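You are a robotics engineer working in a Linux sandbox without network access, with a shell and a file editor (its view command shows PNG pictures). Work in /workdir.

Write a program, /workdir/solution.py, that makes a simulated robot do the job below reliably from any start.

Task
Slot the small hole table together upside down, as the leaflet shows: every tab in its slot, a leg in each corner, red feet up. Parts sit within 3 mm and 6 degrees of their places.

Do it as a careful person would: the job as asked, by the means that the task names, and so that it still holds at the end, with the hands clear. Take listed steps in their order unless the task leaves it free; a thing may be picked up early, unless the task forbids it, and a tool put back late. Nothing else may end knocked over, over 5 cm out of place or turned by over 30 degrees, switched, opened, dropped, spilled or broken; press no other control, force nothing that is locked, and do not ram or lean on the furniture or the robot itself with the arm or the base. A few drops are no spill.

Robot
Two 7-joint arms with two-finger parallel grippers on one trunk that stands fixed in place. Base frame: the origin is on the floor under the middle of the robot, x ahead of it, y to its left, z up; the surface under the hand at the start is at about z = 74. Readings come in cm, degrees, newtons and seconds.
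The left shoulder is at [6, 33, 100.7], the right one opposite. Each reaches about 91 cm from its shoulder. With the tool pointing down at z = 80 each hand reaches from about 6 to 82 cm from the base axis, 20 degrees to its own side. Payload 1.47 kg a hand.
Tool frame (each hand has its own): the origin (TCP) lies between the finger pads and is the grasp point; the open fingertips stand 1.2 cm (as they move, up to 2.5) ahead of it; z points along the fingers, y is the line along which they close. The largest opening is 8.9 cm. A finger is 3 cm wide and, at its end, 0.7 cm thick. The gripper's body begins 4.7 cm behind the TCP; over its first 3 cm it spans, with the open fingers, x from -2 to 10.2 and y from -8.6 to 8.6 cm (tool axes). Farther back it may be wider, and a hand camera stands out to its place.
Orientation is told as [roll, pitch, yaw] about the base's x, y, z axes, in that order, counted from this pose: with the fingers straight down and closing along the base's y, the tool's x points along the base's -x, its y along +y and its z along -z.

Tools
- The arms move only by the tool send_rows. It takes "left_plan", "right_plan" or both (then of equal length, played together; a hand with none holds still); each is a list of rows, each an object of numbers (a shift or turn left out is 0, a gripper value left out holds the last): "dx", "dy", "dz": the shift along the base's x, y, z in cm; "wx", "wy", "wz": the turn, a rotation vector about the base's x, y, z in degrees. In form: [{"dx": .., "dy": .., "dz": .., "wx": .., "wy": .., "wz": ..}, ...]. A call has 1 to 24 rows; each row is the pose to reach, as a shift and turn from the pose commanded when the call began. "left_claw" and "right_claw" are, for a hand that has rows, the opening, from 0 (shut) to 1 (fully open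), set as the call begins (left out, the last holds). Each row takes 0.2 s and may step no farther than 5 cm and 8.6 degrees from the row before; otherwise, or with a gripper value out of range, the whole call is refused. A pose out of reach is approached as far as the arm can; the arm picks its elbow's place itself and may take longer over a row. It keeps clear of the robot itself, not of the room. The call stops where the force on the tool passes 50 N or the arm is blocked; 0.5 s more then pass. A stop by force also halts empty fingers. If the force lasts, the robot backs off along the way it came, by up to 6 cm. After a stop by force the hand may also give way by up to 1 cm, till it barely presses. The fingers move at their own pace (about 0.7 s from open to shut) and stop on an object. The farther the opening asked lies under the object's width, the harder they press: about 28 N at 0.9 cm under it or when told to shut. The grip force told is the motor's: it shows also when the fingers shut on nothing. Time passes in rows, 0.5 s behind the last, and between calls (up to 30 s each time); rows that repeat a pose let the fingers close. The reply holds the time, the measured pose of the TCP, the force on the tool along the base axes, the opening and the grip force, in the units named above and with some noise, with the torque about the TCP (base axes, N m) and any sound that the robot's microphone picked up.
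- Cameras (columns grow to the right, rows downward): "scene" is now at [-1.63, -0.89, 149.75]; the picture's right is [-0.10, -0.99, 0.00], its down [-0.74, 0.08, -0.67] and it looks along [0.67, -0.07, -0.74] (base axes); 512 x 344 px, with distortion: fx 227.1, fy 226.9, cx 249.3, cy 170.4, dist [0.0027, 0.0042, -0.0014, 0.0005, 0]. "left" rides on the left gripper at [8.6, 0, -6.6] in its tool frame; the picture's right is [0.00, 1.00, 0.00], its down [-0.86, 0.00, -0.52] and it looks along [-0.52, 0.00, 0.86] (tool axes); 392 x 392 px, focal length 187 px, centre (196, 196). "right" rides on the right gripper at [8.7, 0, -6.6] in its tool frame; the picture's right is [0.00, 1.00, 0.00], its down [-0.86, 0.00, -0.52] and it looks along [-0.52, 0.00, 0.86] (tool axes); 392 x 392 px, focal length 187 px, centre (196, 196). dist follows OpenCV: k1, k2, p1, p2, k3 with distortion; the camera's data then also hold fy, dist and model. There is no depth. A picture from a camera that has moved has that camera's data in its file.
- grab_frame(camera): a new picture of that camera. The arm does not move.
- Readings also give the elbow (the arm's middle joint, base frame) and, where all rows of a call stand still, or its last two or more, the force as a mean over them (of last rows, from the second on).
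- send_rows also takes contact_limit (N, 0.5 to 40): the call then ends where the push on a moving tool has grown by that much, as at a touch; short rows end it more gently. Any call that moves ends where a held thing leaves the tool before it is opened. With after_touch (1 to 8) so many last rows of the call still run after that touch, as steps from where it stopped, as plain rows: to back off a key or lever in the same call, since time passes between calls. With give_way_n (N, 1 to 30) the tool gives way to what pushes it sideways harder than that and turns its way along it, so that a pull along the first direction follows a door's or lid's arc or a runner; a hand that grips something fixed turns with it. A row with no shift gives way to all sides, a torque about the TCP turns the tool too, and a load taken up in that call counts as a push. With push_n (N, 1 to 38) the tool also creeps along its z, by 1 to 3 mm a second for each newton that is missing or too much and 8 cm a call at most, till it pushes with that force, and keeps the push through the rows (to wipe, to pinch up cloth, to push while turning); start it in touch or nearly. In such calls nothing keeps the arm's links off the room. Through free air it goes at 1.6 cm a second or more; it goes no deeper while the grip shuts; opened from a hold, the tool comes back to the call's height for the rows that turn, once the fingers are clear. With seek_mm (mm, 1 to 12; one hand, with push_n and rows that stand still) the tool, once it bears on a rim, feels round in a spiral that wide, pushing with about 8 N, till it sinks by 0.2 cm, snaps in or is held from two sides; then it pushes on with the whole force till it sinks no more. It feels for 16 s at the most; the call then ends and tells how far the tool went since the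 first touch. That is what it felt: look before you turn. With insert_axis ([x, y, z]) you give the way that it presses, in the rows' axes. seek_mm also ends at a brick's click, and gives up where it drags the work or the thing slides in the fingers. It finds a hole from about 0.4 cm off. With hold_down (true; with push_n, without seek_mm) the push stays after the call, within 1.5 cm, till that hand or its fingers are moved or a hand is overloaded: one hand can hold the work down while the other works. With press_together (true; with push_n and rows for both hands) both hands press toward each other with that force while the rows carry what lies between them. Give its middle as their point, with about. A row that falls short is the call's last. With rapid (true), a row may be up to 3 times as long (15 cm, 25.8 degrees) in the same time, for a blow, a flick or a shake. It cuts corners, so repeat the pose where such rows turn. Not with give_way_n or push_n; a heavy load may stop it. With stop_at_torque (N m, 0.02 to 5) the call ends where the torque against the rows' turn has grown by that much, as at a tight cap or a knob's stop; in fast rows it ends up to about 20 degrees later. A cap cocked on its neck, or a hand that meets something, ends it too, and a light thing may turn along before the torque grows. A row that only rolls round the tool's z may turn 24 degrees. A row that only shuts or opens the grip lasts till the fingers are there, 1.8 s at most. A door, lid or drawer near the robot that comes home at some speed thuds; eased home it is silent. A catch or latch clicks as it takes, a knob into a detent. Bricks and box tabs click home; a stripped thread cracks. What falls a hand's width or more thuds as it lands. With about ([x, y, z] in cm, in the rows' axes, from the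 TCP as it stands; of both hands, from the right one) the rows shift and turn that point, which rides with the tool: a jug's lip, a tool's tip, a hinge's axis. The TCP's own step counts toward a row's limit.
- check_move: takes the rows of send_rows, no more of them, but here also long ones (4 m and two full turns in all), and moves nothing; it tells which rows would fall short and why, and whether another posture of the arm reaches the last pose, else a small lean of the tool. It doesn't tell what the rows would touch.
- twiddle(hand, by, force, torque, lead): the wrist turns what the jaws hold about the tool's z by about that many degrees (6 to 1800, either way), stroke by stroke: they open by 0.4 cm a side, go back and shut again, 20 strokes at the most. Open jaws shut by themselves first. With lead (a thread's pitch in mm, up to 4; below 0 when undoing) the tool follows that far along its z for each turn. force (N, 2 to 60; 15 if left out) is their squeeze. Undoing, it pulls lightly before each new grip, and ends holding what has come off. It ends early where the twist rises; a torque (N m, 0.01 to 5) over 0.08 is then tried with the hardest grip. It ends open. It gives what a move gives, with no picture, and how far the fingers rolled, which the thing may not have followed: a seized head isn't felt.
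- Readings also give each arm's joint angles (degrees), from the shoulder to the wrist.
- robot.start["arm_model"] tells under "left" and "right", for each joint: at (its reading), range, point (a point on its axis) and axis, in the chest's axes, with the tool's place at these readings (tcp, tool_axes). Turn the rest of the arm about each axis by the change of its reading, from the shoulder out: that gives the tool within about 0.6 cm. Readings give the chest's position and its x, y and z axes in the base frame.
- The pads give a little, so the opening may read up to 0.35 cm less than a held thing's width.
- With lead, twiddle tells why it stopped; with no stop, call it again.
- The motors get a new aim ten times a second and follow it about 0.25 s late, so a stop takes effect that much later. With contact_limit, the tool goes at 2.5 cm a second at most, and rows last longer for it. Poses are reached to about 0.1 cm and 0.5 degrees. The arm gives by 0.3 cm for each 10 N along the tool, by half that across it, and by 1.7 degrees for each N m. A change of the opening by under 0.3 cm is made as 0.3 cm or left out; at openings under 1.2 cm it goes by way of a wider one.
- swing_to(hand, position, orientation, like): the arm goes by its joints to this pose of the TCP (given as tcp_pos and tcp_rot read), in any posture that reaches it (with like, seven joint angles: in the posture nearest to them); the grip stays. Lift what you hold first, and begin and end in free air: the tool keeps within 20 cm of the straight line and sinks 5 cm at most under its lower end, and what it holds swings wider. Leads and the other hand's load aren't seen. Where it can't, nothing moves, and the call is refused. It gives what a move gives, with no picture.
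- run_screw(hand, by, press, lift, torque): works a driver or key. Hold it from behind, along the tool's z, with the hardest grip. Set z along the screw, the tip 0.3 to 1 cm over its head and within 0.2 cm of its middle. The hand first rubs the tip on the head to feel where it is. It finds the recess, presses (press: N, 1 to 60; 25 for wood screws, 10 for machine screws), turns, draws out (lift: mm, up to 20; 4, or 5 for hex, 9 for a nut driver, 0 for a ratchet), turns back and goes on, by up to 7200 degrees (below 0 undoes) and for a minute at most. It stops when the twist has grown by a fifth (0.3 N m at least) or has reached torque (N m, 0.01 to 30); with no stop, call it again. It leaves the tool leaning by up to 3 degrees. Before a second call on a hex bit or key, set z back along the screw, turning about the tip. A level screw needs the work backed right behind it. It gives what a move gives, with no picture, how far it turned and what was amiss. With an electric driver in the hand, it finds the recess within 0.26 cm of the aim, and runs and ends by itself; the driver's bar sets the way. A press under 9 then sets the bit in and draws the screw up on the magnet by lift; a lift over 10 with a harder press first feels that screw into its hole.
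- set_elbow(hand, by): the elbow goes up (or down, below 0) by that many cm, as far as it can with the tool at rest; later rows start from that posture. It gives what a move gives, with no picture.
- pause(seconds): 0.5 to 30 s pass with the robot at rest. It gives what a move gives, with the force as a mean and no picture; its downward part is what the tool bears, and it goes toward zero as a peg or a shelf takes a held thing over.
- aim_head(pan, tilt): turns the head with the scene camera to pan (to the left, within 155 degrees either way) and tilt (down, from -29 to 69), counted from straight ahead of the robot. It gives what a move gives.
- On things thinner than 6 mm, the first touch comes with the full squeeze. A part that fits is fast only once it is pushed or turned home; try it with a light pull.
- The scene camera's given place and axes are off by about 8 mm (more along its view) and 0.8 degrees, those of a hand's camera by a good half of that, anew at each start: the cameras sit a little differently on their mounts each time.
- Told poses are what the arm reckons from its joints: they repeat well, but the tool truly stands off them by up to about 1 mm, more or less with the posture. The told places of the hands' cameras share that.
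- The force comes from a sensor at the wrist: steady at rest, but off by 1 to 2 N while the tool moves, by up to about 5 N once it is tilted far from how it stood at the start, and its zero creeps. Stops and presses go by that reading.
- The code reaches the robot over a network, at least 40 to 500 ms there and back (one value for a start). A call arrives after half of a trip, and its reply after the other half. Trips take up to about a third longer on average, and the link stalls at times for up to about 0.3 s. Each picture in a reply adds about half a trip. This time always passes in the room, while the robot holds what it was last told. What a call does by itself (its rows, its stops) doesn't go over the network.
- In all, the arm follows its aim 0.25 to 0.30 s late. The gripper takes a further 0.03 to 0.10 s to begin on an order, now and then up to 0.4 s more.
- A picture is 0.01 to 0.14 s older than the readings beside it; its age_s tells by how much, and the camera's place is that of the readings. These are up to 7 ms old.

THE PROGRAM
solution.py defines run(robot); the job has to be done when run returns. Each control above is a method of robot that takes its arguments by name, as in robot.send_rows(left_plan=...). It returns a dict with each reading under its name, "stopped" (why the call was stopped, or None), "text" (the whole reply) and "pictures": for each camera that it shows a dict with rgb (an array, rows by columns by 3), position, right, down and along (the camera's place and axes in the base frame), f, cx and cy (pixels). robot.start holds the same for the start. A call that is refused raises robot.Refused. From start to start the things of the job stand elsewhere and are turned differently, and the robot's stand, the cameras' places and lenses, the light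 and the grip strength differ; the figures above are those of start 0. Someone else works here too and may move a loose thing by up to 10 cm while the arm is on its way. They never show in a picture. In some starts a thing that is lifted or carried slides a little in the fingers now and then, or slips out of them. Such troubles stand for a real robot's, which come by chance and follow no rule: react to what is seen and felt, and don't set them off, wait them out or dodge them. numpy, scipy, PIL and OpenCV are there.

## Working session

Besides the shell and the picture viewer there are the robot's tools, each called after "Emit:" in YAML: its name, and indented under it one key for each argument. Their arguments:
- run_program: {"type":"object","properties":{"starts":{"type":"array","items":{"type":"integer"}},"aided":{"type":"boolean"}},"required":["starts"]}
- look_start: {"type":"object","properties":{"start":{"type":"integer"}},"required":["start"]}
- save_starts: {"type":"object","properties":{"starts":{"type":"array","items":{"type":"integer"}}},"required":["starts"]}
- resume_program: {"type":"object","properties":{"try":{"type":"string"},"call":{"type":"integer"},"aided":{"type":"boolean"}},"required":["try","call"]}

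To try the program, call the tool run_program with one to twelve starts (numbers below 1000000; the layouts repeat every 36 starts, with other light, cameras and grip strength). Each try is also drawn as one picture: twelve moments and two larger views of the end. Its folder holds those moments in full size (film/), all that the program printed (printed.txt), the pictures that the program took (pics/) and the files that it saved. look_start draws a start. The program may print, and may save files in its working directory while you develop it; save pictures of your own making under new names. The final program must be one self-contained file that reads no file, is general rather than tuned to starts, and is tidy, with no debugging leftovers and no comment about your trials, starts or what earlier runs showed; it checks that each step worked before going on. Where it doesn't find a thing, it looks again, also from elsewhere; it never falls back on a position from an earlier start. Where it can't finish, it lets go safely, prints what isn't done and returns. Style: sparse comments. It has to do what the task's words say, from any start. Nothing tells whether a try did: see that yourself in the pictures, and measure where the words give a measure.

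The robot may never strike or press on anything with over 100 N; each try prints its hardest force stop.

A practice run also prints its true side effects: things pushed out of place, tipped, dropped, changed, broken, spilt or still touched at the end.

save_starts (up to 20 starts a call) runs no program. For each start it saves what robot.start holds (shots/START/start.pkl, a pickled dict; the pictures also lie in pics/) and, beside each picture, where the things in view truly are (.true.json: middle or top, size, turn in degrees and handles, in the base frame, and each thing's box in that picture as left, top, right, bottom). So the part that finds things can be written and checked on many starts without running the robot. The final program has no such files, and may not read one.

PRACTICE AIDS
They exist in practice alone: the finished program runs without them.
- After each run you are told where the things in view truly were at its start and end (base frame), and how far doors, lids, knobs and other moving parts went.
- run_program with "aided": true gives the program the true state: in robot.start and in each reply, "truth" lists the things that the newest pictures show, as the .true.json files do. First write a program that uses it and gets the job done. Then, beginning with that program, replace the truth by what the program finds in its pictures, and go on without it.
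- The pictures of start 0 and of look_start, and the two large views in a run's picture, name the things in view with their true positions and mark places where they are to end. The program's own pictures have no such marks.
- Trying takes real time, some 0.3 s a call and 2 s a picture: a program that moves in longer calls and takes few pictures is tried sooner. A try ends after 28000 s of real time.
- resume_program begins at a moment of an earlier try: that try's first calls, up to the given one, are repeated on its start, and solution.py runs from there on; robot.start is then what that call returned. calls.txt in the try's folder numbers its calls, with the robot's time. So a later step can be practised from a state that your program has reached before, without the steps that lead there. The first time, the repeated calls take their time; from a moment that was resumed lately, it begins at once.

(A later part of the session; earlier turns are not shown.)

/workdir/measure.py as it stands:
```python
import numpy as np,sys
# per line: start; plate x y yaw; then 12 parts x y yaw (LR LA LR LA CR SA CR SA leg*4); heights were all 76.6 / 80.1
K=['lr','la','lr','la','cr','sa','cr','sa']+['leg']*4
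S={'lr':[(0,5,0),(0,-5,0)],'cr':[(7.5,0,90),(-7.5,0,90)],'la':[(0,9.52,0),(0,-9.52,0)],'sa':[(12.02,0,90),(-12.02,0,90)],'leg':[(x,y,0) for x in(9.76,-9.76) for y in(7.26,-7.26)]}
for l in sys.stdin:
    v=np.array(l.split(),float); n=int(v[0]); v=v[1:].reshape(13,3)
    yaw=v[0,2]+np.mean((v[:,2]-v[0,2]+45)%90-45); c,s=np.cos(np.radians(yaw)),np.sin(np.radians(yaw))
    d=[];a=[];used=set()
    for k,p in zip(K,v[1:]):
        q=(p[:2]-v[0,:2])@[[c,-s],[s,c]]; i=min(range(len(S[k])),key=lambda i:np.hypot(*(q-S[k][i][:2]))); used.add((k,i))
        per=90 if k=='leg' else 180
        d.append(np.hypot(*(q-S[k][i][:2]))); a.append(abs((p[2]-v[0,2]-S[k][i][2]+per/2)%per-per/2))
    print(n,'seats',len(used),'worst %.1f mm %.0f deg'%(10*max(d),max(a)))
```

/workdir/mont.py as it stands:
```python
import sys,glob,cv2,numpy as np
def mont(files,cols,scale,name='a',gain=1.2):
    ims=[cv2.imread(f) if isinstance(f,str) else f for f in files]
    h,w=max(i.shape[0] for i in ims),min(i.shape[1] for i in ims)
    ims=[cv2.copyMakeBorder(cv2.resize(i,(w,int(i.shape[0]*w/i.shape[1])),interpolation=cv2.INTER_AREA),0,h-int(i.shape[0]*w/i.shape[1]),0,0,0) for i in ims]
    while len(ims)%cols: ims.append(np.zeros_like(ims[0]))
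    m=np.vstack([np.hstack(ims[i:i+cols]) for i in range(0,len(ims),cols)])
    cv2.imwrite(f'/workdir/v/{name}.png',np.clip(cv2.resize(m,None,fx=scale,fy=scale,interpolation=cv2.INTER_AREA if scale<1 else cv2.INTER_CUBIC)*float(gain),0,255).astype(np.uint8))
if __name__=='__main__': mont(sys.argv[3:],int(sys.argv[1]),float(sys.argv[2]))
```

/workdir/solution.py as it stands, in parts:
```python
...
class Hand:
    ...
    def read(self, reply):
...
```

```bash
cd /workdir && python3 measure.py <<'E'
3047 61.7 11.1 8 62.4 6.2 8 63.1 1.7 8 61.0 16.1 8 60.4 20.5 8 69.2 12.2 -82 73.6 12.8 -82 54.3 10.1 -82 49.8 9.4 -82 72.4 5.2 -171 53.1 2.6 8 70.4 19.7 -81 51.0 16.9 8
3048 62.9 5.5 -84 58.0 5.0 -84 53.5 4.5 -84 67.9 6.1 -84 72.4 6.6 -84 62.1 13.0 6 61.7 17.5 6 63.7 -1.9 6 64.2 -6.4 6 54.6 14.6 96 71.2 -3.4 -174 69.1 16.0 96 56.7 -4.9 6
3049 58.2 -2.0 -169 57.3 2.9 11 59.9 -11.4 10 59.1 -7.0 11 56.5 7.3 11 50.8 -3.4 101 46.3 -4.3 101 65.5 -0.7 101 70.0 0.1 101 69.1 -7.4 -80 47.2 3.3 -170 66.4 6.9 -169 49.8 -11.0 -170
3050 66.9 6.0 -86 61.9 5.6 -86 76.4 6.7 -86 71.9 6.4 -86 57.3 5.3 -86 66.4 13.5 4 67.7 -6.0 4 67.4 -1.5 4 66.1 18.0 4 73.4 16.2 -86 74.8 -3.3 4 60.3 -4.3 -86 58.9 15.3 -86
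3051 58.7 8.5 -85 53.8 8.2 -85 49.3 7.8 -85 63.7 9.0 -86 68.2 9.3 -85 58.2 16.0 5 59.7 -3.4 4 59.4 1.1 5 57.8 20.5 5 65.2 18.9 95 52.3 -1.8 5 50.7 17.7 -175 66.7 -0.6 -175
3052 65.8 7.2 -94 60.8 7.6 -94 56.3 7.9 86 70.8 6.9 -94 75.3 6.5 -94 66.4 14.7 -4 66.7 19.2 -4 65.3 -0.3 -4 64.9 -4.8 -4 59.3 17.6 -94 72.3 -3.1 -94 73.8 16.5 -4 57.8 -2.0 -5
3053 61.8 11.8 -9 61.0 6.8 -9 60.3 2.4 -9 62.5 16.7 -9 63.2 21.2 -9 69.2 10.6 -99 73.7 10.0 -99 54.4 12.9 -99 49.9 13.6 81 53.3 20.4 -9 51.0 6.1 -99 72.5 17.5 -99 70.3 3.1 -99
3054 57.8 8.9 0 57.7 13.9 0 57.8 -0.6 0 57.8 3.9 0 57.7 18.4 0 65.3 8.9 -90 45.7 8.8 -90 50.3 8.9 -90 69.8 8.9 -90 67.5 16.1 -90 47.9 16.2 0 67.5 1.6 0 48.0 1.6 -90
3055 60.5 6.1 -87 55.5 5.8 -87 70.0 6.7 -87 65.5 6.4 -87 51.0 5.6 -87 60.1 13.6 4 59.8 18.1 3 60.9 -1.4 3 61.2 -5.9 3 68.2 -3.2 3 52.7 15.4 -87 67.3 16.3 -87 53.8 -4.0 -87
3056 64.6 -5.8 80 59.7 -4.9 -100 55.3 -4.1 -100 69.5 -6.7 80 74.0 -7.4 80 65.9 1.6 -10 62.5 -17.6 -10 63.3 -13.1 -10 66.8 6.1 -10 73.5 2.6 80 55.7 -14.2 170 70.1 -16.7 80 59.2 5.2 170
3057 60.7 -5.1 -79 55.8 -6.1 -79 51.3 -7.0 -79 65.6 -4.2 -79 70.0 -3.4 -79 59.3 2.2 11 62.9 -17.0 11 62.0 -12.5 11 58.4 6.7 11 69.6 -13.3 100 66.0 5.9 -169 51.6 3.1 10 55.3 -16.1 101
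3058 58.4 3.4 -99 53.4 4.2 -99 49.0 4.9 -99 63.3 2.6 -99 67.7 1.8 -99 57.2 -4.0 -10 56.4 -8.5 -9 59.6 10.8 -9 60.3 15.2 -9 52.8 14.2 81 49.7 -5.2 -9 63.9 -7.5 81 67.1 11.8 -99
E
python3 - <<'E'
import os,cv2,numpy as np
ims=[]
for s in range(3047,3059):
    d=f'/workdir/runs/059_start{s}/pics'; p=sorted((f for f in os.listdir(d) if f.endswith('png')),key=lambda f:int(f.split('_')[0]))[-4]
    im=cv2.imread(d+'/'+p)[:300]; cv2.putText(im,str(s),(5,20),0,0.7,(0,255,255),2); ims.append(im)
cv2.imwrite('/workdir/v/ends.png',np.vstack([np.hstack(ims[i:i+4]) for i in (0,4,8)]))
for s in (3056,3057):
    print(s,' '.join(f[:-4] for f in sorted((f for f in os.listdir(f'/workdir/runs/059_start{s}/pics') if f.endswith('png')),key=lambda f:int(f.split('_')[0]))[62:]))
E
cmp solution.py final_059.py && cmp solution.py runs/059_start3058/solution.py && echo same file
```

```text
3047 seats 12 worst 1.0 mm 1 deg
3048 seats 12 worst 1.6 mm 0 deg
3049 seats 12 worst 1.7 mm 1 deg
3050 seats 12 worst 1.1 mm 0 deg
3051 seats 12 worst 1.5 mm 1 deg
3052 seats 12 worst 1.6 mm 1 deg
3053 seats 12 worst 1.0 mm 0 deg
3054 seats 12 worst 1.5 mm 0 deg
3055 seats 12 worst 1.0 mm 1 deg
3056 seats 12 worst 1.4 mm 0 deg
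3057 seats 12 worst 1.3 mm 1 deg
3058 seats 12 worst 1.7 mm 1 deg
3056 338_right 345_right 350_right 368_right 374_right 377_right 380_right 387_right 393_right 409_right 412_right 416_right 423_right 428_right 441_right 446_left 449_left 456_left 462_left 474_left 479_right 483_right 490_right 495_right 507_right 512_right 515_right 522_right 527_right 530_right 554_right 560_right 562_right 564_right 566_right 570_right 584_left 587_left 590_left 601_right 603_right 606_right 608_right 610_right 615_right 625_right 627_right 629_right 631_right 633_right 639_left 642_left 645_left 652_left 654_left 656_left 658_left 662_left 665_left 679_left 681_left 683_left 685_left 687_left 690_left 693_left 696_left 699_left 716_left 719_left 726_left 732_left 744_left 747_right 749_right 751_right 753_right 755_right
3057 308_left 325_left 330_left 333_left 336_left 343_left 349_left 364_left 371_right 374_right 377_right 384_right 390_right 405_right 411_right 414_right 429_right 432_right 435_right 442_right 448_right 464_right 469_right 472_right 480_right 485_right 497_right 503_left 506_left 513_left 516_left 521_left 533_left 538_right 541_right 548_right 554_right 566_right 570_right 573_right 581_right 584_right 589_right 611_right 616_right 639_right 644_right 668_right 670_right 672_right 674_right 676_right 689_left 693_left 695_left 697_left 699_left 701_left 704_left 707_left 714_left 720_left 731_left 734_right 736_right 738_right 740_right 742_right
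same file
```

View /workdir/v/ends.png

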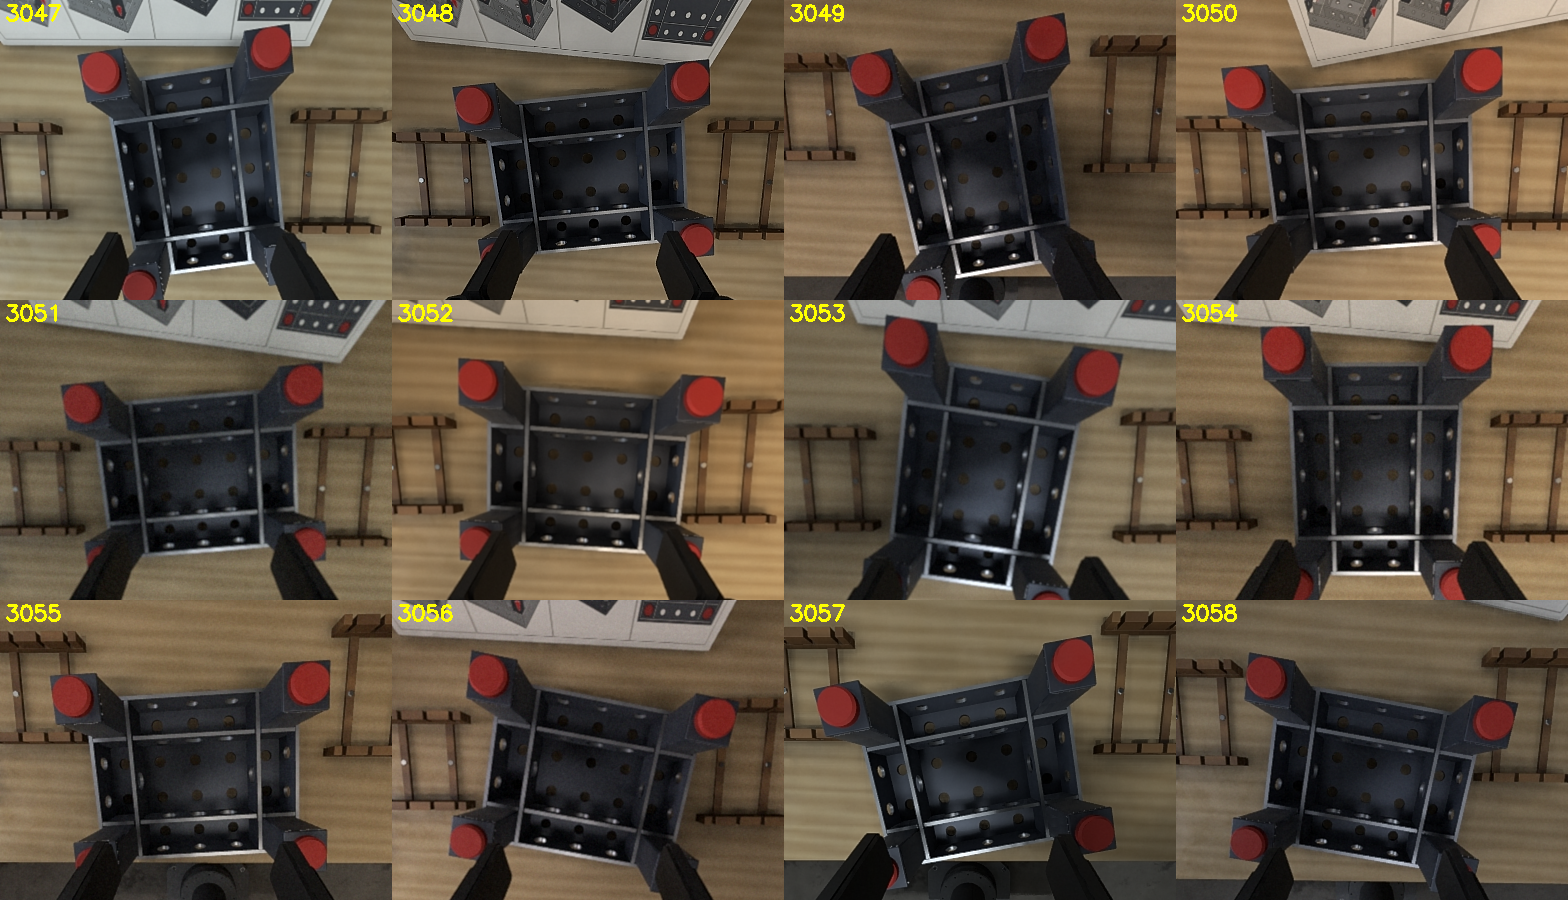

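```bash
cd /workdir && A=runs/059_start3056/pics; B=runs/059_start3057/pics; python3 mont.py 4 1 $A/{515,527,530,554}_right.png $B/{573,584,589,644}_right.png $B/{668_right,689_left,693_left,704_left}.png
```

```text
(no output)
```

View /workdir/v/a.png

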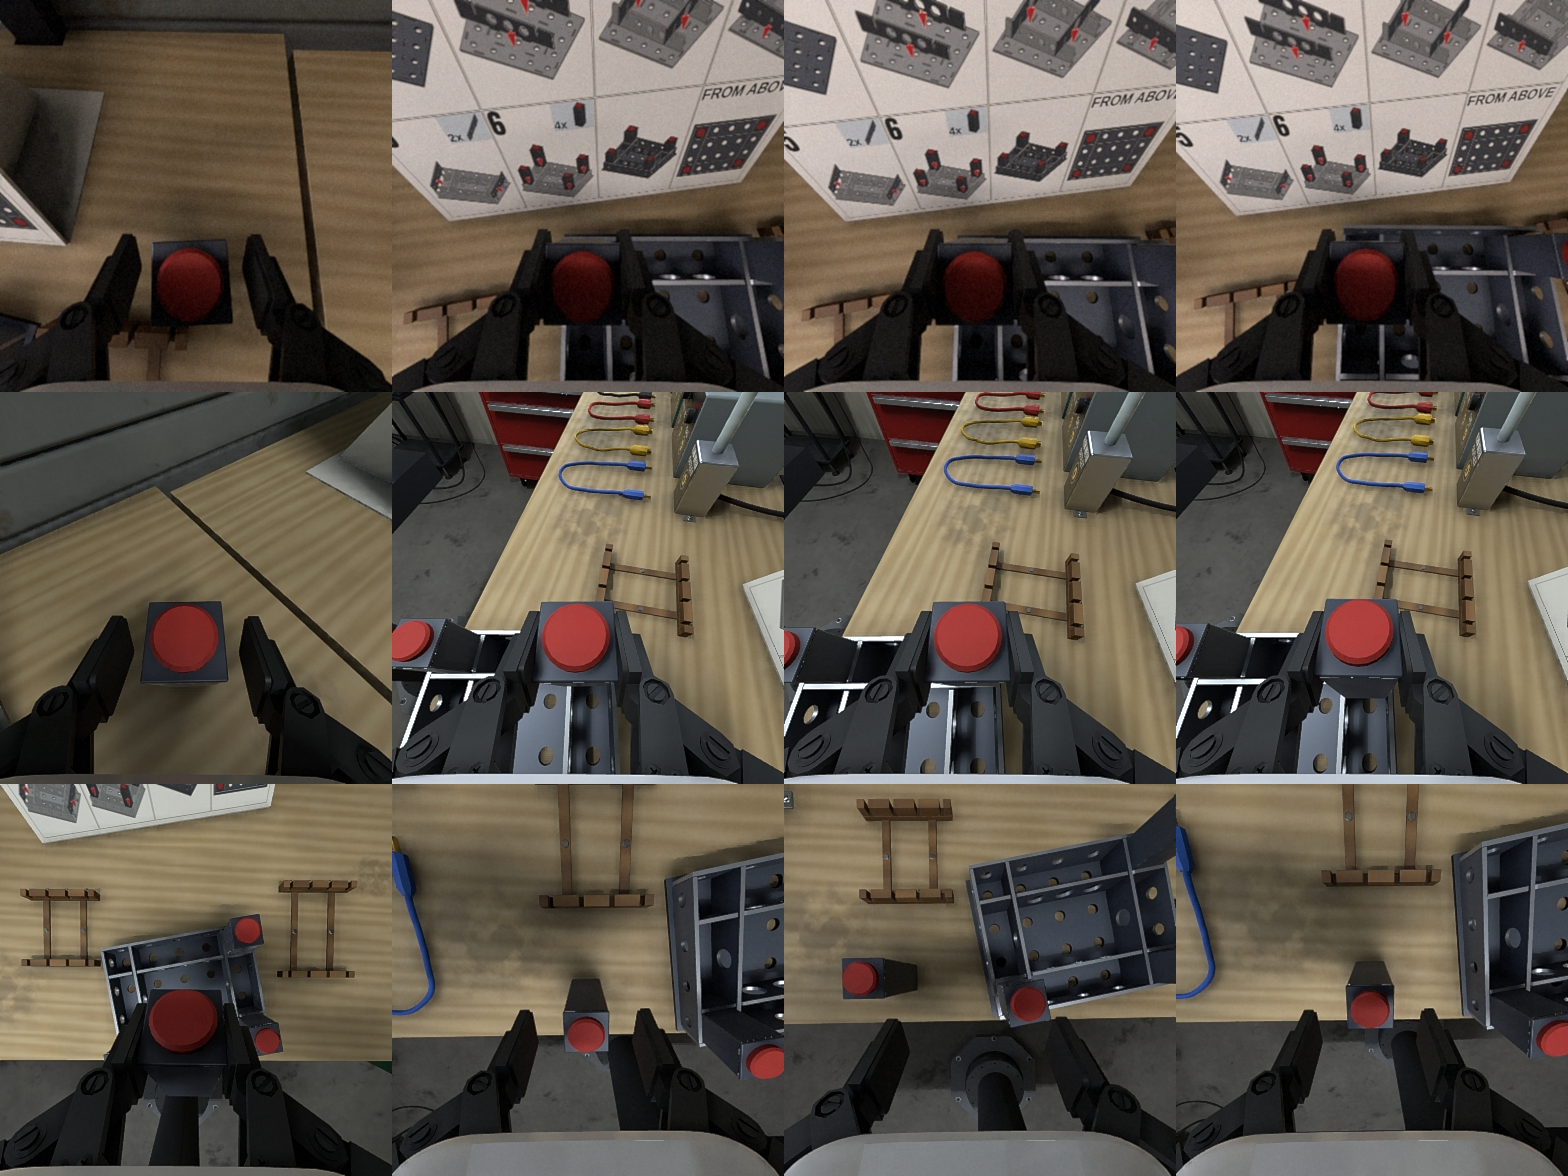

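```bash
cd /workdir && cmp solution.py final_059.py && echo identical && wc -l solution.py && python3 -c "import ast;ast.parse(open('solution.py').read());print('parses')" && grep -nE "^(import|from) |open\(|truth|pickle|imwrite|\.save\(" solution.py
```

```text
identical
2180 solution.py
parses
7:import collections
8:import contextlib
9:import itertools
11:import cv2
12:import numpy as np
13:from scipy import fft
14:from scipy.ndimage import map_coordinates
15:from scipy.optimize import linear_sum_assignment
16:from scipy.spatial.transform import Rotation
```

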